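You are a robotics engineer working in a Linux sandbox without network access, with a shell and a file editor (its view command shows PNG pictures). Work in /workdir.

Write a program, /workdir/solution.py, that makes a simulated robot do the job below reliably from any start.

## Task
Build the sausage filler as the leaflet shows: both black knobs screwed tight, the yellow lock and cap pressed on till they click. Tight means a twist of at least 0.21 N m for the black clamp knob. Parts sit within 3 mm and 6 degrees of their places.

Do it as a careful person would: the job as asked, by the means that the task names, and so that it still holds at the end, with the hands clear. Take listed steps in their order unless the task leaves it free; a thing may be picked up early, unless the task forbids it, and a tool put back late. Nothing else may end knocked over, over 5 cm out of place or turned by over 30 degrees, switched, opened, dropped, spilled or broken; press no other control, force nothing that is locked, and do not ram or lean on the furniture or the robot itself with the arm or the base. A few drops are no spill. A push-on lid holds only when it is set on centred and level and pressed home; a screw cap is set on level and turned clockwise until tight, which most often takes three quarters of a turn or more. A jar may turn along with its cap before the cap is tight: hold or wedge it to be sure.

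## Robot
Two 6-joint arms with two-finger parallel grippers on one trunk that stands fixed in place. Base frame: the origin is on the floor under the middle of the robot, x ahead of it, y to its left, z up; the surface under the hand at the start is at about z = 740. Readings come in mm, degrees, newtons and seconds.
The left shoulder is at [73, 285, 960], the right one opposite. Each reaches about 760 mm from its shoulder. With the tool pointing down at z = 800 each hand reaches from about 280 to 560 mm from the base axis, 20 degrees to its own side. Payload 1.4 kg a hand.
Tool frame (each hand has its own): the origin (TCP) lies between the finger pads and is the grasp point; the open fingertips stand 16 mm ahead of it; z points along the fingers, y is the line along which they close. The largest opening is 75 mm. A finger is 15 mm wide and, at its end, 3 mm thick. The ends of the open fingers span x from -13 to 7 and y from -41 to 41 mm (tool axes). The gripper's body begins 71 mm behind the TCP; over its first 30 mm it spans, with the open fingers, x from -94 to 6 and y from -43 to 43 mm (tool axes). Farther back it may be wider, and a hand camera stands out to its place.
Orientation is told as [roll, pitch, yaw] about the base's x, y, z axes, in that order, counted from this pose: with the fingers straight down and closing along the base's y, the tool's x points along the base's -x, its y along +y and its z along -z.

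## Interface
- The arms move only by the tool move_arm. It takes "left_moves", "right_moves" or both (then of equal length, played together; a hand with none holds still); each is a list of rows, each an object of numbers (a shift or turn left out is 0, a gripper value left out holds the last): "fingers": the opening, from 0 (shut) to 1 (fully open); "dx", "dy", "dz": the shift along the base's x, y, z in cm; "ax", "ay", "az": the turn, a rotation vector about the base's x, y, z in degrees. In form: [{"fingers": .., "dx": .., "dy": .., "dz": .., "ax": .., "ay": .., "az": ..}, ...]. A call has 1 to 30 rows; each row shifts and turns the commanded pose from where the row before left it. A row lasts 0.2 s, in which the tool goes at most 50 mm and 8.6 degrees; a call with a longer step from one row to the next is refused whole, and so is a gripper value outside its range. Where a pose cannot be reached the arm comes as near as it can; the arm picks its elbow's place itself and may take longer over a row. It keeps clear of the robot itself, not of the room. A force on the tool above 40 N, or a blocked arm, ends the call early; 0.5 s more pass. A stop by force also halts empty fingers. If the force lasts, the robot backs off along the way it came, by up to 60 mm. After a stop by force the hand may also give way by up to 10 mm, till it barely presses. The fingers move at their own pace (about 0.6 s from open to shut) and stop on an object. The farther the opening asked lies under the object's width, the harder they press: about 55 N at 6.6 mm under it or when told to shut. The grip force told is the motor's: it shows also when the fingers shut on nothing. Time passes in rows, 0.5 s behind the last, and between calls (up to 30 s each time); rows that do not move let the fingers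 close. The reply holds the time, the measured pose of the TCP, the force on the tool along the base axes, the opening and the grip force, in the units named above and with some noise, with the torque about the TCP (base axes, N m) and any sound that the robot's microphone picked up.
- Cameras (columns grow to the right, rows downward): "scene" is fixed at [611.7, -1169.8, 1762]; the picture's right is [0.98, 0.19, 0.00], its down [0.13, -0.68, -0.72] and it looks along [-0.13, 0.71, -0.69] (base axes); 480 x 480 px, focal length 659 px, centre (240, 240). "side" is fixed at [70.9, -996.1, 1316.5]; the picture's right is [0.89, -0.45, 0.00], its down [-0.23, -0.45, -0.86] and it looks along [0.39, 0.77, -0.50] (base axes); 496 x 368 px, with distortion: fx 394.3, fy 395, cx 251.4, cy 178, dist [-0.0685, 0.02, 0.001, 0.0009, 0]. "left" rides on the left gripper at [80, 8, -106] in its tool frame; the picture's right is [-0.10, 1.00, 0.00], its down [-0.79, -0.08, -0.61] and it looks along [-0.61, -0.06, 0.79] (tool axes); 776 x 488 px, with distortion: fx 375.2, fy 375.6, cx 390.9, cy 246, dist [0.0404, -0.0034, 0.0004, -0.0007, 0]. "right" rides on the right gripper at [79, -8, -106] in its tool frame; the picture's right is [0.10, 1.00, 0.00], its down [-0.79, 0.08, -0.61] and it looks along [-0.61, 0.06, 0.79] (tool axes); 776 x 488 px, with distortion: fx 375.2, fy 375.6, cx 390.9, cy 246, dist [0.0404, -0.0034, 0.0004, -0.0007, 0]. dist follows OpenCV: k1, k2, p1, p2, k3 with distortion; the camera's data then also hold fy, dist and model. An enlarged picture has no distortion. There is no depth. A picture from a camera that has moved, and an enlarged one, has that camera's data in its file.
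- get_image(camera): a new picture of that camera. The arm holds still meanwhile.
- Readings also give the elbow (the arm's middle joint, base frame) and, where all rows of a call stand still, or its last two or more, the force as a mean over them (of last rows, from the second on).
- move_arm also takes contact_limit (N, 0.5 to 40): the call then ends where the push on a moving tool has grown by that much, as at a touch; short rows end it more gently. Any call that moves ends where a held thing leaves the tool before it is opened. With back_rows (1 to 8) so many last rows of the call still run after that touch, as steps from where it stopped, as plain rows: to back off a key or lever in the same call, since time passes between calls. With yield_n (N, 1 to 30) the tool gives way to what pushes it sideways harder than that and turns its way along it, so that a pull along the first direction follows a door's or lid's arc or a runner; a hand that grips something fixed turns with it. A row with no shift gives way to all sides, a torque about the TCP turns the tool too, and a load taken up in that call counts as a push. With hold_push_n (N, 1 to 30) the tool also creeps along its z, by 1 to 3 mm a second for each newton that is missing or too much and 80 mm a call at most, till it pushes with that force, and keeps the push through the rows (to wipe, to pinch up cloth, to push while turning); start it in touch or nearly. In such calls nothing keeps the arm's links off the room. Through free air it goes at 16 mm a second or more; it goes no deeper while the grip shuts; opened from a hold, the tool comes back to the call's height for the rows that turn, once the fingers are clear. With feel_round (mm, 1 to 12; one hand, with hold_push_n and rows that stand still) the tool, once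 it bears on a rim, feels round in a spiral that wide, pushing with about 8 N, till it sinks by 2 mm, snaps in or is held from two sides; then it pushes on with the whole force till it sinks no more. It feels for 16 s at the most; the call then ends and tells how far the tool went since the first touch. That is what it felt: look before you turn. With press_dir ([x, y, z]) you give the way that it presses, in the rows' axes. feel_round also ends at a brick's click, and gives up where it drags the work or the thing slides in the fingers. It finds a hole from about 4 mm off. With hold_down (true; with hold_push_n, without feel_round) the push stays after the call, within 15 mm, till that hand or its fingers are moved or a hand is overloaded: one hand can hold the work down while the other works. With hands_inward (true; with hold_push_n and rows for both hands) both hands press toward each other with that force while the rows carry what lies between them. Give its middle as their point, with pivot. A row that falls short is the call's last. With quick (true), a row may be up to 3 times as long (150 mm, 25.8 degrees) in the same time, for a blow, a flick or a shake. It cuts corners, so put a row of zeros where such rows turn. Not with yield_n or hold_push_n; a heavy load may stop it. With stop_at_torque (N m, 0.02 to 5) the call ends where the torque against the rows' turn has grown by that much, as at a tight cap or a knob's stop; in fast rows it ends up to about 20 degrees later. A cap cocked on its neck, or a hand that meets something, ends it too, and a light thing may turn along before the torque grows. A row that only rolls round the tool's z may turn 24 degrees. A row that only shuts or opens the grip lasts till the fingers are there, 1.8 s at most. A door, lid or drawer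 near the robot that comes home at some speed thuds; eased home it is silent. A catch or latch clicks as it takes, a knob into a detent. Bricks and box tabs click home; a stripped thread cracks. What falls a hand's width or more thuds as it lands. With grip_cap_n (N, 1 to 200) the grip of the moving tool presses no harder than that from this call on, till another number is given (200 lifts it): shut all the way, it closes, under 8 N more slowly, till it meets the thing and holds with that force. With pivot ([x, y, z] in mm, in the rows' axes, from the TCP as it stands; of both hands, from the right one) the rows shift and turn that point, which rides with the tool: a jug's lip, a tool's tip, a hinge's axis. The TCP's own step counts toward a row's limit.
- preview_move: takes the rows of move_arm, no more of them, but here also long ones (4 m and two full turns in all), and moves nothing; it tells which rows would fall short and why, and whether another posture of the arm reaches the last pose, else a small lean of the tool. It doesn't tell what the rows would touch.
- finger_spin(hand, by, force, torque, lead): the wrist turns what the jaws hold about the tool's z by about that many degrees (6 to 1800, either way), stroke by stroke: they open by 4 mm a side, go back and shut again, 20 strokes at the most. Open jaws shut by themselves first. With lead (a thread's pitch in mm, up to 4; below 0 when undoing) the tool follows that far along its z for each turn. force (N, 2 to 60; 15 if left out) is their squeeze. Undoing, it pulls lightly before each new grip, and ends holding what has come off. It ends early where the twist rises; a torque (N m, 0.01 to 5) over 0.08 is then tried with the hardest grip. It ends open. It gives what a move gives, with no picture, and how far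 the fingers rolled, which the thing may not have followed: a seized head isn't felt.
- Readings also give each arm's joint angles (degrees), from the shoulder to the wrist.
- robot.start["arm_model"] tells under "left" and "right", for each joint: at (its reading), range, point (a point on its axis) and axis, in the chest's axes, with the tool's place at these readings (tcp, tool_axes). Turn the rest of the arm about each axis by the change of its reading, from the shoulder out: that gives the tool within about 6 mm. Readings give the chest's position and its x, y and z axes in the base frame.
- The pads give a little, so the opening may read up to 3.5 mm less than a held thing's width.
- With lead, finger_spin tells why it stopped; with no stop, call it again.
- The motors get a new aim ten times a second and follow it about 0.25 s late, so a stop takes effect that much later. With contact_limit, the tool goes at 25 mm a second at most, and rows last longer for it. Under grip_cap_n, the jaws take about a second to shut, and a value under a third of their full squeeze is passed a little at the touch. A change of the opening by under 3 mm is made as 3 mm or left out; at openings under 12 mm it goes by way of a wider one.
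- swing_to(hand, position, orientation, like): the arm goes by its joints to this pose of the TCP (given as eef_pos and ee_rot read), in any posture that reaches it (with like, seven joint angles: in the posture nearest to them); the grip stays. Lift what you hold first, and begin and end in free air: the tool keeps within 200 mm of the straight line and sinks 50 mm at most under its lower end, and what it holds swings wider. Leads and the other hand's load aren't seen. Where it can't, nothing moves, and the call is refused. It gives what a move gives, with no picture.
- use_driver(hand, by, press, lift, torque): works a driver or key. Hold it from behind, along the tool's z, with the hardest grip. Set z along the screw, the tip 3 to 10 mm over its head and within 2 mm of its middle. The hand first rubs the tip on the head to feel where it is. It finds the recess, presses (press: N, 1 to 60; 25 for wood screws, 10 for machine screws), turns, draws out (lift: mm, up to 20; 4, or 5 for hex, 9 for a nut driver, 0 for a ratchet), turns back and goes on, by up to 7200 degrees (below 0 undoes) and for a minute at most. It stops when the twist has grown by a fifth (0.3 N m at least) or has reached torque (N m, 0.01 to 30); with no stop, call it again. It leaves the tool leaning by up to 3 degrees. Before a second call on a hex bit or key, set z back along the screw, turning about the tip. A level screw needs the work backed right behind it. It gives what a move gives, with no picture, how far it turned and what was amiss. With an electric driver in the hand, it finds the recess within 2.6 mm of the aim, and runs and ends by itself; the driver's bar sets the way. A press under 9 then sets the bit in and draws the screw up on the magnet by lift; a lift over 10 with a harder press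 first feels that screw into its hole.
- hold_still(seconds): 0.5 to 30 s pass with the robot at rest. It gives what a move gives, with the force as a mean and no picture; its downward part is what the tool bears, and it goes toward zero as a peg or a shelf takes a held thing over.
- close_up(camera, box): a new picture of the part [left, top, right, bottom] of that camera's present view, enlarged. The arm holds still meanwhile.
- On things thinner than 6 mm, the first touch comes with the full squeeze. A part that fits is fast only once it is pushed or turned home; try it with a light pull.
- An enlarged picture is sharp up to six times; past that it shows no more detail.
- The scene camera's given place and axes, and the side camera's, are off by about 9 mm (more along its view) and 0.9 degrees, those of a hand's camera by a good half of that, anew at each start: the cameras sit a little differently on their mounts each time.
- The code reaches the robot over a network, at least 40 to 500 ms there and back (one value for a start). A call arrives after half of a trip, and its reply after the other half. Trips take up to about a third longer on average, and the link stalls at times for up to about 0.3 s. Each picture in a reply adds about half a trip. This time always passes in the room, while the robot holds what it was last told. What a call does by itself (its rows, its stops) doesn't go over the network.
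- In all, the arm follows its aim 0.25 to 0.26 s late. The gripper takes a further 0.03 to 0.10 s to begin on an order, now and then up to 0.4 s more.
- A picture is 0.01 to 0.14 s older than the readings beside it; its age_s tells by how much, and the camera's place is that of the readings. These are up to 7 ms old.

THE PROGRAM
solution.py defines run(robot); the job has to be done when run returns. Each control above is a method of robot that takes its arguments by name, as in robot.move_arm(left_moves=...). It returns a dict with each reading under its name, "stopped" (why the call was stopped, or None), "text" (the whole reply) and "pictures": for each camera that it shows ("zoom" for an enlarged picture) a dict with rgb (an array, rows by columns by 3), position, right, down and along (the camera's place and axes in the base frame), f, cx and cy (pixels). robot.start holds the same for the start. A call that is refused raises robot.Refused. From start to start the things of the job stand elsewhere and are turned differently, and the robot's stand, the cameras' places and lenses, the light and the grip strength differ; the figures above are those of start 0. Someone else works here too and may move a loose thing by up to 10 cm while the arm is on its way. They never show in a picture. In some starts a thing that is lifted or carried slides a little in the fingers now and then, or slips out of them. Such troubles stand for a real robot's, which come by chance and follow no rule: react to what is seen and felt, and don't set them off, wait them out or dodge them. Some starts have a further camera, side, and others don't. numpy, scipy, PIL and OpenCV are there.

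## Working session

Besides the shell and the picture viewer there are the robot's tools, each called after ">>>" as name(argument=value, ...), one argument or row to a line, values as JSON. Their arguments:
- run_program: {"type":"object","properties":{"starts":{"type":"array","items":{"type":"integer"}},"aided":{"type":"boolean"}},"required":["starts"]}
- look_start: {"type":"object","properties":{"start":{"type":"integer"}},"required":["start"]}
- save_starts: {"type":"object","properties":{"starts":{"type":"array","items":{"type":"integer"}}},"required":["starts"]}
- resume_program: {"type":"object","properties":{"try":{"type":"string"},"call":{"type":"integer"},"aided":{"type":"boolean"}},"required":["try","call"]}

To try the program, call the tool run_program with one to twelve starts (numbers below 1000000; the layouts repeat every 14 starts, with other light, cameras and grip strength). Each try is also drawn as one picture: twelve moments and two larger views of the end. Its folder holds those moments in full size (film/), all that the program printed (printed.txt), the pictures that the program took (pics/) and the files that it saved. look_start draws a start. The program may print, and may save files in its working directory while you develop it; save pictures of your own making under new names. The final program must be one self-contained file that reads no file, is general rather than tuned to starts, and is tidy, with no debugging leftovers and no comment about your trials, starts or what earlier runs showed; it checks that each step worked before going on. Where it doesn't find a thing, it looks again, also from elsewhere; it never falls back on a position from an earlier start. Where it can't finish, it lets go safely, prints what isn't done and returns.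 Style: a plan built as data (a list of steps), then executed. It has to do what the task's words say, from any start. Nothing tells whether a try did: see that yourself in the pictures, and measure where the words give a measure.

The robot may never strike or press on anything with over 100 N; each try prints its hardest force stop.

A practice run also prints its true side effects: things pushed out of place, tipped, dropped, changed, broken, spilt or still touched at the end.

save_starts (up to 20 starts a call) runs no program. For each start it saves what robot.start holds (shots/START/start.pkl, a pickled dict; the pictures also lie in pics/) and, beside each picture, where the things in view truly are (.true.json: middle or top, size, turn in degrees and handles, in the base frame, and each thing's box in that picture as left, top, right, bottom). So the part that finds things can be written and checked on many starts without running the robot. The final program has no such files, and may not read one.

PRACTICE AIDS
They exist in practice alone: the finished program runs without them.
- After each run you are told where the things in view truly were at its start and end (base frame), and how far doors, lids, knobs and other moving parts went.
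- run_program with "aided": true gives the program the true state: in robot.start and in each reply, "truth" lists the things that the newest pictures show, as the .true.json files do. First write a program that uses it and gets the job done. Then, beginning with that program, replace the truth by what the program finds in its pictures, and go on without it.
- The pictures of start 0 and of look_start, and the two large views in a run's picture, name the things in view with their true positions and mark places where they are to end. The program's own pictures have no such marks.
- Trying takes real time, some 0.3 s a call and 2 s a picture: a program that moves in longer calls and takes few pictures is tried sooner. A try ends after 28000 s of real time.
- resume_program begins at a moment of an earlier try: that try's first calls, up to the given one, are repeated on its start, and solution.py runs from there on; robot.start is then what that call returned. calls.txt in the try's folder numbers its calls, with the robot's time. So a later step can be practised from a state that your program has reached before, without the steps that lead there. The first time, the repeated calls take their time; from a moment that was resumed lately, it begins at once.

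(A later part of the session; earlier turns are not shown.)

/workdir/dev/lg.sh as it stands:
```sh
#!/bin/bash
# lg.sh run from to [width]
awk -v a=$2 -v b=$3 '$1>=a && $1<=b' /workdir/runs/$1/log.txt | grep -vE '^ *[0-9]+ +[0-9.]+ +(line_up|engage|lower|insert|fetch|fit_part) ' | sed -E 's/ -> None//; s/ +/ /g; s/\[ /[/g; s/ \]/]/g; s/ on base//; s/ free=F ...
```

>>> run_program(
  starts=[57,58,59,60,61,62,63,65,66,67,68,69],
  aided=true,
)

```text
start 57: the program ran to its end; ended at 2200 s after 1035 calls; force stops 0; side effects: none; picture: runs/048_start57/film.png
truly, at the start (base frame, mm): sausage filler base middle [628.0, 18.0, 841.0], turned 117.0 degrees; filling nozzle middle [362.0, 250.0, 753.0], turned -151.0 degrees; blue sealing ring middle [472.0, 436.0, 756.0], turned -92.0 degrees; filler barrel middle [711.0, 269.0, 795.0], turned -87.0 degrees; piston middle [603.0, 468.0, 829.0], turned 171.0 degrees; red bridge middle [690.0, -201.0, 761.0], turned -94.0 degrees; nylon washer middle [390.0, -120.0, 742.0], turned 51.0 degrees; nylon washer middle [349.0, -279.0, 742.0], turned -119.0 degrees; hand wheel middle [462.0, -336.0, 747.0], turned -156.0 degrees; yellow nozzle lock middle [385.0, 143.0, 746.0], turned 2.0 degrees; black clamp knob middle [409.0, -39.0, 748.0], turned -16.0 degrees; black clamp knob middle [517.0, -130.0, 748.0], turned 10.0 degrees; yellow spindle cap middle [524.0, -224.0, 748.0], turned -111.0 degrees; nozzle rest middle [480.0, 220.0, 748.0], turned -90.0 degrees; lock rest middle [440.0, 310.0, 746.0], turned -90.0 degrees; seal board middle [472.0, 436.0, 747.0], turned -92.0 degrees
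truly, at the end (base frame, mm): sausage filler base middle [401.0, 63.0, 841.0], turned 61.0 degrees; filling nozzle middle [485.0, 17.0, 773.0], turned 61.0 degrees; blue sealing ring middle [396.0, 65.0, 797.0], turned -167.0 degrees; filler barrel middle [396.0, 65.0, 854.0], turned -140.0 degrees; piston middle [397.0, 64.0, 888.0], turned 150.0 degrees; red bridge middle [396.0, 65.0, 914.0], turned -119.0 degrees; nylon washer middle [432.0, 128.0, 921.0], turned 37.0 degrees; nylon washer middle [361.0, 3.0, 921.0], turned -65.0 degrees; hand wheel middle [396.0, 65.0, 959.0], turned -120.0 degrees; yellow nozzle lock middle [448.0, 37.0, 807.0], turned 61.0 degrees; black clamp knob middle [361.0, 2.0, 932.0], turned -10.0 degrees; black clamp knob middle [431.0, 129.0, 932.0], turned 32.0 degrees; yellow spindle cap middle [397.0, 64.0, 975.0], turned -80.0 degrees; seal board middle [473.0, 426.0, 747.0], turned -91.0 degrees; lock rest middle [440.0, 310.0, 746.0], turned -90.0 degrees
60 the black knob is not where it was.
calls 1035 clock 2200 cpu 228

start 58: the program ran to its end; ended at 5034 s after 2178 calls; force stops 0; side effects: wf wheel is still touched; picture: runs/048_start58/film.png
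truly, at the start (base frame, mm): sausage filler base middle [399.0, -200.0, 841.0], turned 6.0 degrees; filling nozzle middle [223.0, -71.0, 753.0], turned -180.0 degrees; blue sealing ring middle [434.0, 220.0, 756.0], turned -61.0 degrees; filler barrel middle [675.0, -46.0, 795.0], turned 122.0 degrees; piston middle [571.0, 132.0, 829.0], turned 86.0 degrees; red bridge middle [438.0, -487.0, 761.0], turned -120.0 degrees; nylon washer middle [456.0, -364.0, 742.0], turned -70.0 degrees; nylon washer middle [222.0, -260.0, 742.0], turned -176.0 degrees; hand wheel middle [297.0, -608.0, 747.0], turned 117.0 degrees; yellow nozzle lock middle [379.0, 97.0, 746.0], turned 86.0 degrees; black clamp knob middle [209.0, -207.0, 748.0], turned -174.0 degrees; black clamp knob middle [561.0, -263.0, 748.0], turned -161.0 degrees; yellow spindle cap middle [526.0, -366.0, 748.0], turned -60.0 degrees; lock rest middle [290.0, 60.0, 746.0], turned -90.0 degrees; nozzle rest middle [330.0, -30.0, 748.0], turned -90.0 degrees; washer rest middle [290.0, -390.0, 747.0], turned -90.0 degrees
truly, at the end (base frame, mm): sausage filler base middle [399.0, -200.0, 841.0], turned 6.0 degrees; filling nozzle middle [409.0, -296.0, 773.0], turned 6.0 degrees; blue sealing ring middle [399.0, -194.0, 797.0], turned -96.0 degrees; filler barrel middle [398.0, -195.0, 854.0], turned 136.0 degrees; piston middle [397.0, -195.0, 888.0], turned 113.0 degrees; red bridge middle [398.0, -195.0, 914.0], turned -174.0 degrees; nylon washer middle [470.0, -186.0, 921.0], turned -37.0 degrees; nylon washer middle [327.0, -203.0, 921.0], turned -7.0 degrees; hand wheel middle [395.0, -195.0, 978.0], turned -142.0 degrees; yellow nozzle lock middle [405.0, -253.0, 807.0], turned -174.0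 degrees; black clamp knob middle [327.0, -202.0, 932.0], turned 93.0 degrees; black clamp knob middle [470.0, -187.0, 932.0], turned -149.0 degrees; yellow spindle cap middle [526.0, -366.0, 748.0], turned -60.0 degrees; nozzle rest middle [330.0, -30.0, 748.0], turned -90.0 degrees; washer rest middle [290.0, -390.0, 747.0], turned -90.0 degrees; lock rest middle [290.0, 60.0, 746.0], turned -90.0 degrees
222 the barrel is not where it was.
1026 the hand wheel does not go in.
1257 the hand wheel does not go in.
1492 the hand wheel does not go in.
1726 the hand wheel does not go in.
1953 the hand wheel does not go in.
2178 the hand wheel does not go in.
FAILED fit part (hand wheel)
calls 2178 clock 5034 cpu 670

start 59: the program ran to its end; ended at 2074 s after 948 calls; force stops 1, the hardest at 40 N; side effects: none; picture: runs/048_start59/film.png
truly, at the start (base frame, mm): sausage filler base middle [385.0, -169.0, 841.0], turned -104.0 degrees; filling nozzle middle [314.0, 267.0, 753.0], turned -23.0 degrees; blue sealing ring middle [416.0, 243.0, 756.0], turned -92.0 degrees; filler barrel middle [506.0, 56.0, 795.0], turned -116.0 degrees; piston middle [601.0, -206.0, 829.0], turned -39.0 degrees; red bridge middle [531.0, -411.0, 761.0], turned -95.0 degrees; nylon washer middle [261.0, -321.0, 742.0], turned -47.0 degrees; nylon washer middle [352.0, -494.0, 742.0], turned -95.0 degrees; hand wheel middle [475.0, -564.0, 747.0], turned 86.0 degrees; yellow nozzle lock middle [644.0, 170.0, 746.0], turned -9.0 degrees; black clamp knob middle [257.0, -181.0, 748.0], turned -107.0 degrees; black clamp knob middle [636.0, -338.0, 748.0], turned -21.0 degrees; yellow spindle cap middle [355.0, -419.0, 748.0], turned 120.0 degrees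; washer rest middle [340.0, -340.0, 747.0], turned -90.0 degrees; lock rest middle [340.0, 110.0, 746.0], turned -90.0 degrees; nozzle rest middle [380.0, 20.0, 748.0], turned -90.0 degrees
truly, at the end (base frame, mm): sausage filler base middle [400.0, -195.0, 841.0], turned -48.0 degrees; filling nozzle middle [328.0, -260.0, 773.0], turned -48.0 degrees; blue sealing ring middle [404.0, -192.0, 797.0], turned -127.0 degrees; filler barrel middle [404.0, -192.0, 854.0], turned -120.0 degrees; piston middle [404.0, -193.0, 888.0], turned -49.0 degrees; red bridge middle [405.0, -192.0, 914.0], turned -48.0 degrees; nylon washer middle [356.0, -138.0, 921.0], turned 42.0 degrees; nylon washer middle [452.0, -245.0, 921.0], turned -56.0 degrees; hand wheel middle [405.0, -193.0, 959.0], turned 132.0 degrees; yellow nozzle lock middle [360.0, -231.0, 807.0], turned 132.0 degrees; black clamp knob middle [452.0, -246.0, 932.0], turned -132.0 degrees; black clamp knob middle [356.0, -138.0, 932.0], turned -18.0 degrees; yellow spindle cap middle [404.0, -193.0, 975.0], turned 156.0 degrees; washer rest middle [340.0, -340.0, 747.0], turned -90.0 degrees; seal board middle [417.0, 241.0, 747.0], turned -92.0 degrees; bridge rest middle [531.0, -411.0, 748.0], turned -95.0 degrees
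calls 948 clock 2074 cpu 220

start 60: the program ran to its end; ended at 2337 s after 1166 calls; force stops 0; side effects: none; picture: runs/048_start60/film.png
truly, at the start (base frame, mm): sausage filler base middle [633.0, 46.0, 841.0], turned -81.0 degrees; filling nozzle middle [372.0, 139.0, 753.0], turned 28.0 degrees; blue sealing ring middle [429.0, 407.0, 756.0], turned -89.0 degrees; filler barrel middle [629.0, 332.0, 795.0], turned 14.0 degrees; piston middle [695.0, 490.0, 829.0], turned 23.0 degrees; red bridge middle [631.0, -174.0, 761.0], turned -72.0 degrees; nylon washer middle [369.0, -46.0, 742.0], turned -31.0 degrees; nylon washer middle [420.0, 37.0, 742.0], turned -162.0 degrees; hand wheel middle [414.0, -331.0, 747.0], turned 141.0 degrees; yellow nozzle lock middle [480.0, 20.0, 746.0], turned 71.0 degrees; black clamp knob middle [465.0, 103.0, 748.0], turned 175.0 degrees; black clamp knob middle [501.0, -204.0, 748.0], turned 2.0 degrees; yellow spindle cap middle [422.0, -45.0, 748.0], turned -37.0 degrees; nozzle rest middle [480.0, 220.0, 748.0], turned -90.0 degrees; lock rest middle [440.0, 310.0, 746.0], turned -90.0 degrees; seal board middle [429.0, 407.0, 747.0], turned -89.0 degrees
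truly, at the end (base frame, mm): sausage filler base middle [405.0, 74.0, 841.0], turned 0.0 degrees; filling nozzle middle [404.0, -22.0, 773.0], turned 0.0 degrees; blue sealing ring middle [406.0, 79.0, 797.0], turned -148.0 degrees; filler barrel middle [405.0, 80.0, 854.0], turned -19.0 degrees; piston middle [405.0, 80.0, 888.0], turned -1.0 degrees; red bridge middle [406.0, 80.0, 914.0], turned 0.0 degrees; nylon washer middle [334.0, 79.0, 921.0], turned -7.0 degrees; nylon washer middle [477.0, 78.0, 921.0], turned -162.0 degrees; hand wheel middle [405.0, 80.0, 959.0], turned -180.0 degrees; yellow nozzle lock middle [405.0, 20.0, 807.0], turned -180.0 degrees; black clamp knob middle [477.0, 79.0, 932.0], turned 153.0 degrees; black clamp knob middle [333.0, 80.0, 932.0], turned 24.0 degrees; yellow spindle cap middle [405.0, 80.0, 975.0], turned -24.0 degrees; seal board middle [427.0, 409.0, 747.0], turned -89.0 degrees; lock rest middle [440.0, 310.0, 746.0], turned -90.0 degrees; nozzle rest middle [480.0, 220.0, 748.0], turned -90.0 degrees
308 the blue ring has slipped from the fingers.
calls 1166 clock 2337 cpu 273

start 61: the program ran to its end; ended at 3609 s after 1464 calls; force stops 0; side effects: none; picture: runs/048_start61/film.png
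truly, at the start (base frame, mm): sausage filler base middle [538.0, 209.0, 841.0], turned -137.0 degrees; filling nozzle middle [397.0, 20.0, 753.0], turned 82.0 degrees; blue sealing ring middle [246.0, 312.0, 756.0], turned -47.0 degrees; filler barrel middle [454.0, 382.0, 795.0], turned -108.0 degrees; piston middle [277.0, 468.0, 829.0], turned -9.0 degrees; red bridge middle [605.0, -39.0, 761.0], turned -23.0 degrees; nylon washer middle [464.0, -83.0, 742.0], turned -53.0 degrees; nylon washer middle [654.0, -292.0, 751.0], turned -75.0 degrees; hand wheel middle [612.0, -270.0, 747.0], turned -62.0 degrees; yellow nozzle lock middle [348.0, -65.0, 746.0], turned -178.0 degrees; black clamp knob middle [229.0, 74.0, 748.0], turned -92.0 degrees; black clamp knob middle [473.0, 84.0, 748.0], turned -107.0 degrees; yellow spindle cap middle [707.0, 66.0, 748.0], turned 44.0 degrees; nozzle rest middle [325.0, 141.0, 748.0], turned -45.0 degrees; lock rest middle [233.0, 177.0, 746.0], turned -45.0 degrees; seal board middle [246.0, 312.0, 747.0], turned -47.0 degrees
truly, at the end (base frame, mm): sausage filler base middle [428.0, 255.0, 841.0], turned -41.0 degrees; filling nozzle middle [365.0, 181.0, 773.0], turned -41.0 degrees; blue sealing ring middle [432.0, 258.0, 797.0], turned 58.0 degrees; filler barrel middle [431.0, 258.0, 854.0], turned -123.0 degrees; piston middle [430.0, 258.0, 888.0], turned -41.0 degrees; red bridge middle [432.0, 258.0, 914.0], turned -41.0 degrees; nylon washer middle [464.0, -83.0, 742.0], turned -53.0 degrees; nylon washer middle [654.0, -292.0, 751.0], turned -75.0 degrees; hand wheel middle [612.0, -270.0, 747.0], turned -62.0 degrees; yellow nozzle lock middle [393.0, 214.0, 807.0], turned 139.0 degrees; black clamp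 knob middle [265.0, 558.0, 748.0], turned 16.0 degrees; black clamp knob middle [407.0, 37.0, 748.0], turned -108.0 degrees; yellow spindle cap middle [400.0, 459.0, 748.0], turned 93.0 degrees; seal board middle [245.0, 313.0, 747.0], turned -47.0 degrees; lock rest middle [233.0, 177.0, 746.0], turned -45.0 degrees; nozzle rest middle [325.0, 141.0, 748.0], turned -45.0 degrees
699 the washer is not to be seen.
852 the washer is not to be seen.
1004 the washer is not to be seen.
1160 the washer is not to be seen.
1314 the washer is not to be seen.
1464 the washer is not to be seen.
FAILED fit part (washer)
calls 1464 clock 3608 cpu 725

start 62: the program ran to its end; ended at 1395 s after 739 calls; force stops 1, the hardest at 40 N; side effects: none; picture: runs/048_start62/film.png
truly, at the start (base frame, mm): sausage filler base middle [577.0, -36.0, 841.0], turned 105.0 degrees; filling nozzle middle [304.0, -78.0, 753.0], turned 175.0 degrees; blue sealing ring middle [344.0, 358.0, 756.0], turned -107.0 degrees; filler barrel middle [586.0, 172.0, 795.0], turned -57.0 degrees; piston middle [529.0, 322.0, 829.0], turned -133.0 degrees; red bridge middle [572.0, -250.0, 761.0], turned -103.0 degrees; nylon washer middle [320.0, 13.0, 746.0], turned 7.0 degrees; nylon washer middle [440.0, -92.0, 742.0], turned -21.0 degrees; hand wheel middle [369.0, -391.0, 747.0], turned -180.0 degrees; yellow nozzle lock middle [423.0, 220.0, 746.0], turned -128.0 degrees; black clamp knob middle [478.0, -283.0, 748.0], turned 123.0 degrees; black clamp knob middle [417.0, -40.0, 748.0], turned -69.0 degrees; yellow spindle cap middle [515.0, -463.0, 748.0], turned -138.0 degrees; lock rest middle [340.0, 210.0, 746.0], turned -90.0 degrees; nozzle rest middle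 [329.0, 45.0, 748.0], turned -107.0 degrees; washer rest middle [340.0, -240.0, 747.0], turned -90.0 degrees
truly, at the end (base frame, mm): sausage filler base middle [429.0, -110.0, 841.0], turned 20.0 degrees; filling nozzle middle [462.0, -201.0, 773.0], turned 20.0 degrees; blue sealing ring middle [427.0, -105.0, 797.0], turned -123.0 degrees; filler barrel middle [427.0, -105.0, 854.0], turned -97.0 degrees; piston middle [428.0, -105.0, 888.0], turned -159.0 degrees; red bridge middle [428.0, -105.0, 914.0], turned -160.0 degrees; nylon washer middle [320.0, 13.0, 746.0], turned 7.0 degrees; nylon washer middle [496.0, -81.0, 921.0], turned -33.0 degrees; hand wheel middle [369.0, -391.0, 747.0], turned -180.0 degrees; yellow nozzle lock middle [448.0, -161.0, 807.0], turned 19.0 degrees; black clamp knob middle [478.0, -283.0, 748.0], turned 123.0 degrees; black clamp knob middle [354.0, -521.0, 748.0], turned -142.0 degrees; yellow spindle cap middle [515.0, -463.0, 748.0], turned -138.0 degrees; seal board middle [347.0, 370.0, 747.0], turned -106.0 degrees; washer rest middle [339.0, -240.0, 747.0], turned -89.0 degrees; lock rest middle [340.0, 210.0, 746.0], turned -90.0 degrees
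190 the left hand was stopped on its way.
599 the washer cannot be moved.
631 the washer cannot be moved.
659 the washer cannot be moved.
685 the washer cannot be moved.
713 the washer cannot be moved.
739 the washer cannot be moved.
FAILED fit part (washer)
calls 739 clock 1395 cpu 264

start 63: the program ran to its end; ended at 2163 s after 1024 calls; force stops 0; side effects: none; picture: runs/048_start63/film.png
truly, at the start (base frame, mm): sausage filler base middle [472.0, -152.0, 841.0], turned -169.0 degrees; filling nozzle middle [627.0, 202.0, 753.0], turned -56.0 degrees; blue sealing ring middle [420.0, 210.0, 756.0], turned -90.0 degrees; filler barrel middle [717.0, -98.0, 795.0], turned -141.0 degrees; piston middle [733.0, 66.0, 829.0], turned -169.0 degrees; red bridge middle [552.0, -345.0, 761.0], turned -91.0 degrees; nylon washer middle [378.0, -499.0, 742.0], turned -166.0 degrees; nylon washer middle [598.0, -631.0, 742.0], turned -103.0 degrees; hand wheel middle [512.0, -507.0, 747.0], turned 92.0 degrees; yellow nozzle lock middle [355.0, 19.0, 746.0], turned 3.0 degrees; black clamp knob middle [640.0, -285.0, 748.0], turned -176.0 degrees; black clamp knob middle [732.0, -233.0, 748.0], turned 148.0 degrees; yellow spindle cap middle [357.0, -314.0, 748.0], turned -162.0 degrees; lock rest middle [440.0, 110.0, 746.0], turned -90.0 degrees; washer rest middle [440.0, -340.0, 747.0], turned -90.0 degrees; nozzle rest middle [480.0, 20.0, 748.0], turned -90.0 degrees
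truly, at the end (base frame, mm): sausage filler base middle [415.0, -96.0, 841.0], turned 155.0 degrees; filling nozzle middle [456.0, -8.0, 773.0], turned 155.0 degrees; blue sealing ring middle [412.0, -100.0, 797.0], turned -114.0 degrees; filler barrel middle [412.0, -101.0, 854.0], turned -114.0 degrees; piston middle [413.0, -101.0, 888.0], turned 155.0 degrees; red bridge middle [413.0, -100.0, 914.0], turned -25.0 degrees; nylon washer middle [348.0, -70.0, 921.0], turned -101.0 degrees; nylon washer middle [477.0, -130.0, 921.0], turned -30.0 degrees; hand wheel middle [413.0, -101.0, 959.0], turned 155.0 degrees; yellow nozzle lock middle [438.0, -47.0, 807.0], turned 154.0 degrees; black clamp knob middle [347.0, -70.0, 932.0], turned -147.0 degrees; black clamp knob middle [478.0, -131.0, 932.0], turned 174.0 degrees; yellow spindle cap middle [413.0, -101.0, 975.0], turned -125.0 degrees; washer rest middle [440.0, -340.0, 747.0], turned -90.0 degrees; seal board middle [422.0, 205.0, 747.0], turned -88.0 degrees; bridge rest middle [552.0, -345.0, 748.0], turned -91.0 degrees
343 the piston is not where it was laid.
calls 1024 clock 2163 cpu 208

start 65: the program ran to its end; ended at 2655 s after 1190 calls; force stops 0; side effects: none; picture: runs/048_start65/film.png
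truly, at the start (base frame, mm): sausage filler base middle [637.0, 7.0, 841.0], turned -83.0 degrees; filling nozzle middle [542.0, -178.0, 753.0], turned -54.0 degrees; blue sealing ring middle [481.0, 302.0, 756.0], turned -104.0 degrees; filler barrel middle [680.0, -190.0, 795.0], turned 45.0 degrees; piston middle [605.0, 266.0, 829.0], turned 9.0 degrees; red bridge middle [628.0, -384.0, 761.0], turned -84.0 degrees; nylon washer middle [459.0, -52.0, 742.0], turned 57.0 degrees; nylon washer middle [533.0, -257.0, 742.0], turned 20.0 degrees; hand wheel middle [437.0, -536.0, 747.0], turned -142.0 degrees; yellow nozzle lock middle [385.0, -35.0, 746.0], turned 134.0 degrees; black clamp knob middle [553.0, -338.0, 748.0], turned -172.0 degrees; black clamp knob middle [419.0, -111.0, 748.0], turned -148.0 degrees; yellow spindle cap middle [402.0, -173.0, 748.0], turned 173.0 degrees; washer rest middle [440.0, -290.0, 747.0], turned -90.0 degrees; lock rest middle [440.0, 160.0, 746.0], turned -90.0 degrees; nozzle rest middle [480.0, 70.0, 748.0], turned -90.0 degrees
truly, at the end (base frame, mm): sausage filler base middle [420.0, -66.0, 841.0], turned 21.0 degrees; filling nozzle middle [455.0, -156.0, 773.0], turned 21.0 degrees; blue sealing ring middle [418.0, -62.0, 797.0], turned -126.0 degrees; filler barrel middle [418.0, -62.0, 854.0], turned 67.0 degrees; piston middle [418.0, -62.0, 888.0], turned -69.0 degrees; red bridge middle [419.0, -62.0, 914.0], turned 21.0 degrees; nylon washer middle [485.0, -35.0, 921.0], turned 60.0 degrees; nylon washer middle [351.0, -87.0, 921.0], turned 62.0 degrees; hand wheel middle [418.0, -62.0, 959.0], turned -68.0 degrees; yellow nozzle lock middle [439.0, -116.0, 807.0], turned 20.0 degrees; black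 clamp knob middle [351.0, -87.0, 932.0], turned -145.0 degrees; black clamp knob middle [486.0, -35.0, 932.0], turned -159.0 degrees; yellow spindle cap middle [418.0, -62.0, 975.0], turned -165.0 degrees; washer rest middle [440.0, -290.0, 747.0], turned -90.0 degrees; seal board middle [482.0, 310.0, 747.0], turned -104.0 degrees
1059 the hand wheel has slipped from the fingers.
calls 1190 clock 2655 cpu 270

start 66: the program ran to its end; ended at 2745 s after 1228 calls; force stops 0; side effects: none; picture: runs/048_start66/film.png
truly, at the start (base frame, mm): sausage filler base middle [514.0, -11.0, 841.0], turned 89.0 degrees; filling nozzle middle [671.0, 83.0, 753.0], turned -144.0 degrees; blue sealing ring middle [436.0, 406.0, 756.0], turned -106.0 degrees; filler barrel middle [551.0, 248.0, 795.0], turned -100.0 degrees; piston middle [756.0, 229.0, 829.0], turned 97.0 degrees; red bridge middle [636.0, -253.0, 761.0], turned -92.0 degrees; nylon washer middle [535.0, -156.0, 742.0], turned 67.0 degrees; nylon washer middle [427.0, -284.0, 742.0], turned -111.0 degrees; hand wheel middle [610.0, -418.0, 747.0], turned -68.0 degrees; yellow nozzle lock middle [560.0, 158.0, 746.0], turned 146.0 degrees; black clamp knob middle [326.0, -80.0, 748.0], turned -132.0 degrees; black clamp knob middle [391.0, -19.0, 748.0], turned 70.0 degrees; yellow spindle cap middle [387.0, 41.0, 748.0], turned 173.0 degrees; nozzle rest middle [430.0, 170.0, 748.0], turned -90.0 degrees; lock rest middle [390.0, 260.0, 746.0], turned -90.0 degrees; washer rest middle [390.0, -190.0, 747.0], turned -90.0 degrees
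truly, at the end (base frame, mm): sausage filler base middle [385.0, -43.0, 841.0], turned 27.0 degrees; filling nozzle middle [429.0, -128.0, 773.0], turned 27.0 degrees; blue sealing ring middle [382.0, -39.0, 797.0], turned -170.0 degrees; filler barrel middle [382.0, -38.0, 854.0], turned -148.0 degrees; piston middle [383.0, -38.0, 888.0], turned 27.0 degrees; red bridge middle [383.0, -38.0, 914.0], turned -152.0 degrees; nylon washer middle [319.0, -71.0, 921.0], turned 97.0 degrees; nylon washer middle [446.0, -5.0, 921.0], turned -71.0 degrees; hand wheel middle [383.0, -38.0, 959.0], turned 27.0 degrees; yellow nozzle lock middle [410.0, -90.0, 807.0], turned 27.0 degrees; black clamp knob middle [318.0, -71.0, 932.0], turned -162.0 degrees; black clamp knob middle [446.0, -5.0, 932.0], turned 42.0 degrees; yellow spindle cap middle [383.0, -38.0, 975.0], turned 154.0 degrees; seal board middle [437.0, 408.0, 747.0], turned -103.0 degrees; lock rest middle [390.0, 260.0, 746.0], turned -90.0 degrees; washer rest middle [390.0, -190.0, 747.0], turned -90.0 degrees
463 the red bridge has slipped from the fingers.
525 the red bridge cannot be made out over the base.
calls 1228 clock 2744 cpu 310

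start 67: the program ran to its end; ended at 2023 s after 978 calls; force stops 0; side effects: none; picture: runs/048_start67/film.png
truly, at the start (base frame, mm): sausage filler base middle [414.0, -232.0, 841.0], turned -88.0 degrees; filling nozzle middle [267.0, -185.0, 753.0], turned 42.0 degrees; blue sealing ring middle [415.0, 120.0, 756.0], turned -56.0 degrees; filler barrel middle [607.0, 8.0, 795.0], turned -25.0 degrees; piston middle [462.0, -57.0, 829.0], turned 9.0 degrees; red bridge middle [426.0, -445.0, 761.0], turned -114.0 degrees; nylon washer middle [534.0, -494.0, 742.0], turned 170.0 degrees; nylon washer middle [251.0, -303.0, 742.0], turned -11.0 degrees; hand wheel middle [494.0, -610.0, 747.0], turned -102.0 degrees; yellow nozzle lock middle [219.0, 112.0, 746.0], turned -56.0 degrees; black clamp knob middle [201.0, -453.0, 748.0], turned -109.0 degrees; black clamp knob middle [600.0, -172.0, 748.0], turned -68.0 degrees; yellow spindle cap middle [344.0, -391.0, 748.0], turned 19.0 degrees; nozzle rest middle [330.0, -30.0, 748.0], turned -90.0 degrees; lock rest middle [290.0, 60.0, 746.0], turned -90.0 degrees; washer rest middle [290.0, -390.0, 747.0], turned -90.0 degrees
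truly, at the end (base frame, mm): sausage filler base middle [434.0, -229.0, 841.0], turned -100.0 degrees; filling nozzle middle [338.0, -213.0, 773.0], turned -100.0 degrees; blue sealing ring middle [439.0, -230.0, 797.0], turned -96.0 degrees; filler barrel middle [438.0, -230.0, 854.0], turned -59.0 degrees; piston middle [439.0, -230.0, 888.0], turned -10.0 degrees; red bridge middle [438.0, -229.0, 914.0], turned -100.0 degrees; nylon washer middle [426.0, -300.0, 921.0], turned -170.0 degrees; nylon washer middle [451.0, -159.0, 921.0], turned 69.0 degrees; hand wheel middle [439.0, -230.0, 959.0], turned -99.0 degrees; yellow nozzle lock middle [380.0, -220.0, 807.0], turned 80.0 degrees; black clamp knob middle [451.0, -159.0, 932.0], turned -46.0 degrees; black clamp knob middle [426.0, -301.0, 932.0], turned -90.0 degrees; yellow spindle cap middle [439.0, -230.0, 975.0], turned 41.0 degrees; washer rest middle [290.0, -390.0, 747.0], turned -90.0 degrees; bridge rest middle [425.0, -445.0, 748.0], turned -113.0 degrees
calls 978 clock 2023 cpu 272

start 68: the program ran to its end; ended at 2534 s after 1087 calls; force stops 0; side effects: none; picture: runs/048_start68/film.png
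truly, at the start (base frame, mm): sausage filler base middle [515.0, -150.0, 841.0], turned -90.0 degrees; filling nozzle middle [713.0, -99.0, 753.0], turned 99.0 degrees; blue sealing ring middle [414.0, 255.0, 756.0], turned -68.0 degrees; filler barrel middle [363.0, -158.0, 795.0], turned -177.0 degrees; piston middle [597.0, 29.0, 829.0], turned 157.0 degrees; red bridge middle [564.0, -402.0, 761.0], turned -86.0 degrees; nylon washer middle [348.0, -46.0, 742.0], turned 108.0 degrees; nylon washer middle [327.0, -505.0, 742.0], turned 58.0 degrees; hand wheel middle [363.0, -552.0, 747.0], turned 58.0 degrees; yellow nozzle lock middle [685.0, 146.0, 746.0], turned -19.0 degrees; black clamp knob middle [451.0, -312.0, 748.0], turned -161.0 degrees; black clamp knob middle [576.0, -595.0, 748.0], turned -179.0 degrees; yellow spindle cap middle [564.0, -283.0, 748.0], turned 61.0 degrees; lock rest middle [390.0, 110.0, 746.0], turned -90.0 degrees; nozzle rest middle [430.0, 20.0, 748.0], turned -90.0 degrees; seal board middle [414.0, 255.0, 747.0], turned -68.0 degrees
truly, at the end (base frame, mm): sausage filler base middle [420.0, -177.0, 841.0], turned -32.0 degrees; filling nozzle middle [369.0, -259.0, 773.0], turned -32.0 degrees; blue sealing ring middle [424.0, -173.0, 797.0], turned -130.0 degrees; filler barrel middle [423.0, -173.0, 854.0], turned 177.0 degrees; piston middle [424.0, -173.0, 888.0], turned 147.0 degrees; red bridge middle [424.0, -173.0, 914.0], turned -33.0 degrees; nylon washer middle [363.0, -134.0, 921.0], turned 95.0 degrees; nylon washer middle [484.0, -211.0, 921.0], turned 124.0 degrees; hand wheel middle [423.0, -173.0, 959.0], turned 148.0 degrees; yellow nozzle lock middle [392.0, -222.0, 807.0], turned 148.0 degrees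; black clamp knob middle [484.0, -211.0, 932.0], turned 147.0 degrees; black clamp knob middle [362.0, -134.0, 932.0], turned -135.0 degrees; yellow spindle cap middle [424.0, -173.0, 975.0], turned 62.0 degrees; washer rest middle [390.0, -340.0, 747.0], turned -90.0 degrees; seal board middle [419.0, 260.0, 747.0], turned -69.0 degrees
478 the red bridge has slipped from the fingers.
calls 1087 clock 2534 cpu 280

start 69: the program ran to its end; ended at 2096 s after 1061 calls; force stops 0; side effects: none; picture: runs/048_start69/film.png
truly, at the start (base frame, mm): sausage filler base middle [562.0, -69.0, 841.0], turned 94.0 degrees; filling nozzle middle [362.0, 196.0, 753.0], turned 5.0 degrees; blue sealing ring middle [455.0, 337.0, 756.0], turned -93.0 degrees; filler barrel middle [597.0, 124.0, 795.0], turned -174.0 degrees; piston middle [661.0, 364.0, 829.0], turned -123.0 degrees; red bridge middle [612.0, -291.0, 761.0], turned -95.0 degrees; nylon washer middle [443.0, -116.0, 742.0], turned 148.0 degrees; nylon washer middle [345.0, -299.0, 742.0], turned 159.0 degrees; hand wheel middle [529.0, -462.0, 747.0], turned 54.0 degrees; yellow nozzle lock middle [554.0, 408.0, 746.0], turned 162.0 degrees; black clamp knob middle [451.0, -333.0, 748.0], turned -92.0 degrees; black clamp knob middle [382.0, -74.0, 748.0], turned -112.0 degrees; yellow spindle cap middle [370.0, -413.0, 748.0], turned -57.0 degrees; lock rest middle [440.0, 210.0, 746.0], turned -90.0 degrees; nozzle rest middle [480.0, 120.0, 748.0], turned -90.0 degrees; washer rest middle [440.0, -240.0, 747.0], turned -90.0 degrees
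truly, at the end (base frame, mm): sausage filler base middle [427.0, -85.0, 841.0], turned 18.0 degrees; filling nozzle middle [457.0, -176.0, 773.0], turned 18.0 degrees; blue sealing ring middle [426.0, -80.0, 797.0], turned -121.0 degrees; filler barrel middle [425.0, -79.0, 854.0], turned 159.0 degrees; piston middle [426.0, -79.0, 888.0], turned -160.0 degrees; red bridge middle [425.0, -80.0, 914.0], turned -162.0 degrees; nylon washer middle [494.0, -58.0, 921.0], turned 145.0 degrees; nylon washer middle [357.0, -103.0, 921.0], turned -169.0 degrees; hand wheel middle [426.0, -80.0, 959.0], turned 108.0 degrees; yellow nozzle lock middle [443.0, -136.0, 807.0], turned 18.0 degrees; black clamp knob middle [494.0, -57.0, 932.0], turned -84.0 degrees; black clamp knob middle [357.0, -102.0, 932.0], turned -118.0 degrees; yellow spindle cap middle [426.0, -79.0, 975.0], turned -5.0 degrees; seal board middle [455.0, 347.0, 747.0], turned -93.0 degrees; washer rest middle [427.0, -250.0, 747.0], turned -73.0 degrees; lock rest middle [440.0, 210.0, 746.0], turned -90.0 degrees
calls 1061 clock 2096 cpu 221
```

```bash
cd /workdir; grep -h "MOVED\|stopped" runs/048_start*/log.txt | cut -c1-200 | head -30; for s in 57 58 59 60 61 62 63 65 66 67 68 69; do echo "$s: $(grep '####' runs/048_start$s/log.txt | awk '{printf "%s ", $1}')"; done; grep -h '!!!!' runs/048_start{57,58,60,63,65,66,68}/log.txt | cut -c1-190 | uniq -f3
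```

```text
 113  258.1     MOVED sausage filler base [628.0, 18.0, 841.0] [603.0, 24.0, 841.0]
 114  261.4     MOVED sausage filler base [603.0, 24.0, 841.0] [575.0, 30.0, 841.0]
 115  264.4     MOVED sausage filler base [575.0, 30.0, 841.0] [542.0, 38.0, 841.0]
 116  267.3     MOVED sausage filler base [542.0, 38.0, 841.0] [509.0, 48.0, 841.0]
 144  344.3     MOVED sausage filler base [471.0, 66.0, 841.0] [508.0, 87.0, 843.0]
 161  393.2     MOVED sausage filler base [521.0, 83.0, 841.0] [495.0, 66.0, 841.0]
 162  397.1     MOVED sausage filler base [495.0, 66.0, 841.0] [467.0, 49.0, 841.0]
 163  400.8     MOVED sausage filler base [467.0, 49.0, 841.0] [442.0, 32.0, 841.0]
 164  403.9     MOVED sausage filler base [442.0, 32.0, 841.0] [421.0, 18.0, 841.0]
 164  403.9     ! move_arm {} stopped in row 13 (right hand): the held thing left the tool; the commanded pose is now the measured one
 177  440.1     MOVED sausage filler base [414.0, 34.0, 841.0] [406.0, 48.0, 842.0]
 178  443.0     MOVED sausage filler base [406.0, 48.0, 842.0] [401.0, 63.0, 841.0]
 469  995.4       MOVED red bridge [690.0, -201.0, 761.0] [702.0, -189.0, 761.0]
 825 1731.1   ! move_arm {'stop_at_torque': 0.22} stopped in row 5 (right hand): the torque grew by the amount asked; the commanded pose is now the measured one
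 931 2004.5   ! move_arm {'stop_at_torque': 0.22} stopped in row 21 (right hand): the torque grew by the amount asked; the commanded pose is now the measured one
 547 1168.6   ! move_arm {'stop_at_torque': 0.22} stopped in row 22 (right hand): the torque grew by the amount asked; the commanded pose is now the measured one
 662 1474.2   ! move_arm {'stop_at_torque': 0.22} stopped in row 25 (right hand): the torque grew by the amount asked; the commanded pose is now the measured one
 805 1845.9   ! move_arm {'stop_at_torque': 0.22} stopped in row 25 (right hand): the torque grew by the amount asked; the commanded pose is now the measured one
 821 1882.1   ! move_arm {'stop_at_torque': 0.22} stopped in row 17 (right hand): the torque grew by the amount asked; the commanded pose is now the measured one
  62  165.7     MOVED sausage filler base [385.0, -169.0, 841.0] [400.0, -166.0, 842.0]
  63  168.5     MOVED sausage filler base [400.0, -166.0, 842.0] [418.0, -158.0, 843.0]
  64  171.2     MOVED sausage filler base [418.0, -158.0, 843.0] [436.0, -150.0, 843.0]
  65  173.9     MOVED sausage filler base [436.0, -150.0, 843.0] [454.0, -141.0, 843.0]
  97  250.2     MOVED sausage filler base [454.0, -143.0, 841.0] [430.0, -163.0, 842.0]
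  99  255.7     MOVED sausage filler base [430.0, -163.0, 842.0] [423.0, -177.0, 842.0]
 100  257.4     MOVED sausage filler base [423.0, -177.0, 842.0] [400.0, -195.0, 842.0]
 100  257.4     ! move_arm {} stopped in row 5 (left hand): the force on the tool passed its limit at 40 N (the readings are from after the stop); the commanded pose is now the measured one
 686 1460.3   ! move_arm {'stop_at_torque': 0.22} stopped in row 25 (right hand): the torque grew by the amount asked; the commanded pose is now the measured one
 786 1716.2   ! move_arm {'stop_at_torque': 0.22} stopped in row 12 (right hand): the torque grew by the amount asked; the commanded pose is now the measured one
 838 1850.2   ! move_arm {'stop_at_torque': 0.22} stopped in row 26 (right hand): the torque grew by the amount asked; the commanded pose is now the measured one
57: 56 185 185 247 301 319 357 398 456 522 564 607 645 755 796 939 983 1021 1031 1035 
58: 57 57 57 98 165 178 216 293 345 408 450 488 528 669 724 829 2178 2178 
59: 56 107 107 159 243 258 306 347 401 456 503 545 585 696 732 845 898 934 946 948 
60: 55 197 197 238 285 299 397 442 514 580 621 665 702 878 915 1065 1113 1150 1162 1166 
61: 56 130 130 173 338 350 393 435 485 582 1464 1464 
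62: 55 125 125 165 290 303 370 413 473 562 599 739 739 
63: 56 92 92 145 204 221 268 313 447 500 543 587 627 749 786 927 976 1010 1022 1024 
65: 56 200 200 254 310 324 361 404 491 552 599 642 681 845 886 1046 1135 1175 1188 1190 
66: 55 146 146 216 281 292 348 391 449 612 651 688 729 908 964 1114 1167 1210 1226 1228 
67: 55 93 93 134 197 208 254 298 353 445 484 530 571 705 757 877 931 965 976 978 
68: 60 118 118 210 289 302 344 388 460 567 605 644 684 845 881 985 1034 1072 1085 1087 
69: 55 124 124 174 233 247 305 349 411 495 533 568 608 785 817 960 1014 1048 1059 1061 
  60  148.9  !!!! Setback: the black knob is not where it was. take < park < place_base < do
 222  512.2  !!!! Setback: the barrel is not where it was. take < fetch < bring < fit_part < do
1026 2358.6  !!!! Setback: the hand wheel does not go in. engage < insert < fit_part < do
 308  637.0  !!!! Setback: the blue ring has slipped from the fingers. call < <genexpr> < send < follow < follow < rise < grasp < take < fetch < bring < fit_part < do
 343  721.6  !!!! Setback: the piston is not where it was laid. lay_down < park < fetch < bring < fit_part < do
1059 2370.7  !!!! Setback: the hand wheel has slipped from the fingers. call < <genexpr> < send < follow < follow < drive < travel < bring < fit_part < do
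 463 1028.1  !!!! Setback: the red bridge has slipped from the fingers. call < <genexpr> < send < follow < follow < drive < travel < bring < fit_part < do
 525 1166.9  !!!! Setback: the red bridge cannot be made out over the base. engage < insert < fit_part < do
 478 1081.8  !!!! Setback: the red bridge has slipped from the fingers. call < <genexpr> < send < follow < follow < rise < grasp < take < fetch < bring < fit_part < do
```

```bash
cd /workdir; grep -n "piston" runs/048_start58/log.txt | grep "sight_square\|compare\|sight " | cut -c1-220 | head -30; dev/lg.sh 048_start58 790 860 200 | grep -v "glide\|settle\|swing_to\|drive\|sight_held"
```

```text
260: 300  659.9       sight_square right piston -> None sup 0.79/102 yaw 85.7 true 86.0
261: 300  659.9      sight right piston 16 -> True sup 0.79/102 err [13.5  3.2  0.3] on base est [208.5 311.1  88.3] true [205.8 307.2  89. ] tilt 0.0/0 yaw -4.3/86.0
263: 303  663.6       sight_square right piston -> None sup 0.82/93 yaw 85.4 true 86.0
264: 303  663.6      sight right piston 5 -> True sup 0.82/93 err [12.6  2.6 -0.3] on base est [207.6 310.6  87.7] true [205.8 307.2  89. ] tilt 0.0/0 yaw -4.6/86.0
279: 316  688.5    compare right piston [  0.    0.  169.1] -> True sup 0.67/781 0.59/403 true [ -4.7  -1.5 273. ] relerr [ 0.7 -1.   0.9] base [ 2.   3.  -7.1 -1.3] tilt 5.7/6 yaw -0.1/89
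284: 323  703.2     compare right piston [  0.    0.  169.1] barrel -> True sup 0.73/573 0.59/398 0.80/215 true [  1.7   1.9 263. ] relerr [-0.2 -0.   1.1] base [-2.8  0.  -9.7 -1.2] tilt 0.3/0 yaw 0.3/90
300: 344  749.2    compare right piston [  0.   -0.  237.6] -> True sup 0.66/798 0.45/351 true [ -2.5   0.3 148. ] relerr [-0.3 -1.1 -1.4] base [-3.1 -0.5 -9.3 -1.4] tilt 1.0/0 yaw 0.2/91
302: 345  749.2   sight_square right piston -> None sup 0.74/106 yaw 40.5 true 7.0
339: 375  811.7     compare right red bridge [  0.    0.  238.2] piston -> True sup 0.78/931 0.90/448 0.54/150 true [  0.6   1.  248. ] relerr [-0.4 -0.   0.4] base [-0.6 -1.1 -0.4 -0.9] tilt 0.2/0 yaw -0.2/-180
350: 387  831.5     compare right red bridge [  0.    0.  212.2] piston -> True sup 0.79/991 0.88/421 0.51/208 true [  1.4  -1.1 219. ] relerr [ 0.  -0.1  0.4] base [-0.9 -1.1  1.2 -0.7] tilt 0.1/0 yaw -0.1/-180
710: 857 1943.4     compare right hand wheel [  0.   0. 238.] piston -> True sup 0.68/1454 0.84/824 0.57/108 true [  1.4  -1.1 250. ] relerr [-0.7  0.7  0. ] base [-2.1 -0.1  1.5 -0.6] tilt 0.4/0 yaw 0.3/-179
720: 871 1985.6     compare right hand wheel [  0.   0. 226.] piston -> True sup 0.70/1506 0.83/826 0.54/64 true [ -0.6  -0.9 236. ] relerr [-0.2  0.4 -0. ] base [-0.6  0.1  1.4 -0.5] tilt 0.4/1 yaw 0.1/-179
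728: 883 2020.4     compare right hand wheel [  0.   0. 226.] piston -> True sup 0.69/1605 0.81/825 0.66/116 true [  0.5  -0.  237. ] relerr [-0.5 -0.6  0.1] base [-1.3  0.4  1.  -0.5] tilt 1.1/1 yaw 35.6/-144
736: 894 2045.4     compare right hand wheel [  0.   0. 226.] piston -> True sup 0.71/1563 0.82/824 0.57/96 true [ -0.5   0.1 236. ] relerr [-1.2 -0.4  0.1] base [-1.1  1.6  0.7 -0.8] tilt 1.3/1 yaw 35.5/-144
747: 907 2076.7     compare right hand wheel [  0.   0. 226.] piston -> True sup 0.73/1656 0.81/826 0.53/79 true [ -0.4   1.1 235. ] relerr [-0.4 -0.1  0.2] base [-1.   0.6  1.1 -0.5] tilt 1.7/1 yaw 34.6/-145
755: 918 2100.9     compare right hand wheel [  0.   0. 226.] piston -> True sup 0.74/1678 0.81/830 0.62/88 true [ -0.6  -0.9 237. ] relerr [-0.8  0.3  0.2] base [-1.3  1.4  1.  -0.6] tilt 1.3/1 yaw 34.2/-146
763: 928 2124.1     compare right hand wheel [  0.   0. 226.] piston -> True sup 0.73/1654 0.80/826 0.58/79 true [ -1.4   1.2 236. ] relerr [-0.3  0.1  0.2] base [-1.3  0.7  1.1 -0.4] tilt 1.7/1 yaw 34.4/-146
771: 938 2147.3     compare right hand wheel [  0.   0. 226.] piston -> True sup 0.73/1665 0.81/832 0.54/79 true [ -0.5   0.1 236. ] relerr [-0.8  0.2 -0.4] base [-1.2  1.4  0.9 -0.5] tilt 1.4/1 yaw 33.9/-146
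782: 951 2177.8     compare right hand wheel [  0.   0. 226.] piston -> True sup 0.68/1581 0.82/826 0.56/98 true [ -1.5   0.2 238. ] relerr [-0.2  0.4 -0.2] base [-1.1  0.7  1.2 -0.7] tilt 1.6/1 yaw 34.6/-146
790: 961 2202.5     compare right hand wheel [  0.   0. 226.] piston -> True sup 0.69/1543 0.80/830 0.68/99 true [ -0.6  -0.9 237. ] relerr [-0.7  0.3 -0.1] base [-1.6  1.1  1.  -0.6] tilt 1.3/1 yaw 33.7/-146
798: 973 2228.8     compare right hand wheel [  0.   0. 226.] piston -> True sup 0.69/1556 0.79/826 0.56/96 true [ -1.4   1.2 239. ] relerr [-0.6 -0.  -0.4] base [-1.3  0.7  1.1 -0.5] tilt 2.0/2 yaw 34.1/-146
806: 983 2251.9     compare right hand wheel [  0.   0. 226.] piston -> True sup 0.69/1537 0.79/826 0.53/94 true [ -0.4   1.1 238. ] relerr [-0.6 -0.   0. ] base [-1.2  1.   0.8 -0.6] tilt 2.2/2 yaw 34.2/-146
817: 997 2283.9     compare right hand wheel [  0.   0. 226.] piston -> True sup 0.71/1748 0.82/823 0.70/92 true [  0.4  -1.  237. ] relerr [-0.8  0.  -0.1] base [-1.6  1.7  1.4 -0.4] tilt 1.5/1 yaw 33.4/-146
825:1008 2308.8     compare right hand wheel [  0.   0. 226.] piston -> True sup 0.72/1757 0.81/821 0.62/89 true [ -0.6  -0.9 237. ] relerr [-0.6 -0.4 -0.4] base [-1.2  1.3  1.1 -0.6] tilt 1.3/1 yaw 34.0/-146
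833:1020 2335.4     compare right hand wheel [  0.   0. 226.] piston -> True sup 0.72/1770 0.82/818 0.49/85 true [ -0.4   1.1 238. ] relerr [-0.7  0.2 -0.2] base [-1.2  1.2  1.4 -0.4] tilt 2.2/2 yaw 34.3/-145
883:1095 2488.4     compare right hand wheel [  0.   0. 238.] piston -> True sup 0.68/1796 0.83/814 0.59/106 true [ -2.6  -0.7 247. ] relerr [-0.3  0.5  0.4] base [-1.1 -0.2  1.4 -0.8] tilt 0.6/1 yaw 0.0/-180
893:1109 2528.5     compare right hand wheel [  0.   0. 226.] piston -> True sup 0.68/1808 0.83/820 0.73/70 true [ -0.6  -0.9 236. ] relerr [-0.7  0.8  0.3] base [-1.  -0.7  1.8 -0.8] tilt 1.0/1 yaw 0.5/-179
901:1121 2563.5     compare right hand wheel [  0.   0. 226.] piston -> True sup 0.68/1775 0.83/815 0.71/100 true [ -0.7  -1.9 237. ] relerr [-0.5  0.2  0.4] base [-1.6  0.8  1.3 -0.8] tilt 0.7/1 yaw 34.6/-146
909:1132 2588.6     compare right hand wheel [  0.   0. 226.] piston -> True sup 0.67/1811 0.82/812 0.67/92 true [ -0.5   0.1 234. ] relerr [-0.3 -0.5  0. ] base [-1.7  1.8  1.4 -0.6] tilt 0.6/1 yaw 33.5/-147
920:1145 2618.5     compare right hand wheel [  0.   0. 226.] piston -> True sup 0.69/1653 0.81/825 0.76/84 true [ -0.5   0.1 235. ] relerr [-0.3 -0.1  0.7] base [-1.7  1.   1.2 -0.5] tilt 0.4/0 yaw 33.9/-146
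 791 1805.8 ! move_arm {'stop_at_torque': 0.22} 
 798 1826.2 ! move_arm {'stop_at_torque': 0.22} 
 805 1845.9 ! move_arm {'stop_at_torque': 0.22} stopped in row 25 (right hand): the torque grew by the amount asked; the commanded pose is now the measured one
 812 1856.9 wring right [325.3 -201.7 922.6] -> False Tz 0.12
 821 1882.1 ! move_arm {'stop_at_torque': 0.22} stopped in row 17 (right hand): the torque grew by the amount asked; the commanded pose is now the measured one
 825 1888.4 wring right [325.3 -201.7 922.6] -> True Tz 0.82
 829 1895.3 #### checkpoint before step 16 cpu 189
 829 1895.3 do fit_part hand wheel
 829 1895.3 left_at_work fit_part hand wheel
 829 1895.3 bring fit_part hand wheel
 829 1895.3 uncover Kind(name='hand wheel', shape=<<run_path>.Shape object at 0x
 829 1895.3 take hand wheel Move(right tilt 18->18 cost 1.6)
 835 1905.9 sight right hand wheel 16 -> True sup 0.82/275 err [-8.6 -2.5 4.9] est [-147.8 -403.4 12.3] true [-144.1 -400.1 7] tilt 0.0/0 yaw -63.0/117.0
 837 1908.2 sight right hand wheel 5 -> True sup 0.88/246 err [-8.4 -2.1 4.8] est [-147.5 -403 12.2] true [-144.1 -400.1 7] tilt 0.0/0 yaw -63.0/117.0
 837 1908.2 grasp right hand wheel  40.00
 843 1918.4 =take -> True opening 21.3
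 848 1934.4 watch right [0 0 238] 40 left
 852 1934.4 compare right hand wheel [0 0 238] -> True sup 0.69/1624 0.64/834 true [1.6 0.9 256] relerr [-0.3 0.8 0] base [-2.8 0 1.7 -0.6] tilt 0.2/0 yaw -0.5/-180
 857 1943.4 compare right hand wheel [0 0 238] piston -> True sup 0.68/1454 0.84/824 0.57/108 true [1.4 -1.1 250] relerr [-0.7 0.7 0] base [-2.1 -0.1 1.5 -0.6] tilt 0.4/0 yaw 0.3/-179
```

```bash
cd /workdir; export OMP_NUM_THREADS=1 OPENBLAS_NUM_THREADS=1; grep -h "sight_square" runs/048_start*/log.txt | awk '{e=$(NF-2)-$NF; while(e>45)e-=90; while(e<-45)e+=90; printf "%s:%s:%.0f ", $1, $8, e}'; echo; rm -f /tmp/m.png; python3 -c "
from PIL import Image; import glob
fs=[sorted(glob.glob('runs/048_start%d/ov/*_square.jpg'%s))[-1] for s in (58,57,59,60,61,62)]
W=Image.new('RGB',(776*2,488*3))
for k,f in enumerate(fs): W.paste(Image.open(f),(776*(k%2),488*(k//2)))
W.resize((1240,1170)).save('/tmp/m.png')"
```

```text
407:sup:1 411:sup:-1 414:sup:-1 456:sup:-1 300:sup:-0 303:sup:-1 345:sup:34 354:sup:-0 358:sup:0 361:sup:-0 401:sup:1 449:sup:0 453:sup:-0 456:sup:0 514:sup:1 206:sup:-1 209:sup:-0 221:sup:0 442:sup:0 445:sup:1 485:sup:-0 227:sup:0 231:sup:-0 234:sup:0 246:sup:-0 422:sup:-0 425:sup:-0 473:sup:0 320:sup:1 324:sup:1 327:sup:1 382:sup:-0 386:sup:0 389:sup:0 447:sup:0 411:sup:-0 415:sup:-0 418:sup:-0 491:sup:-0 398:sup:0 401:sup:-2 449:sup:1 307:sup:-0 310:sup:0 353:sup:0 397:sup:-0 401:sup:-1 404:sup:-0 460:sup:0 358:sup:0 362:sup:0 365:sup:-0 411:sup:-0 
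```

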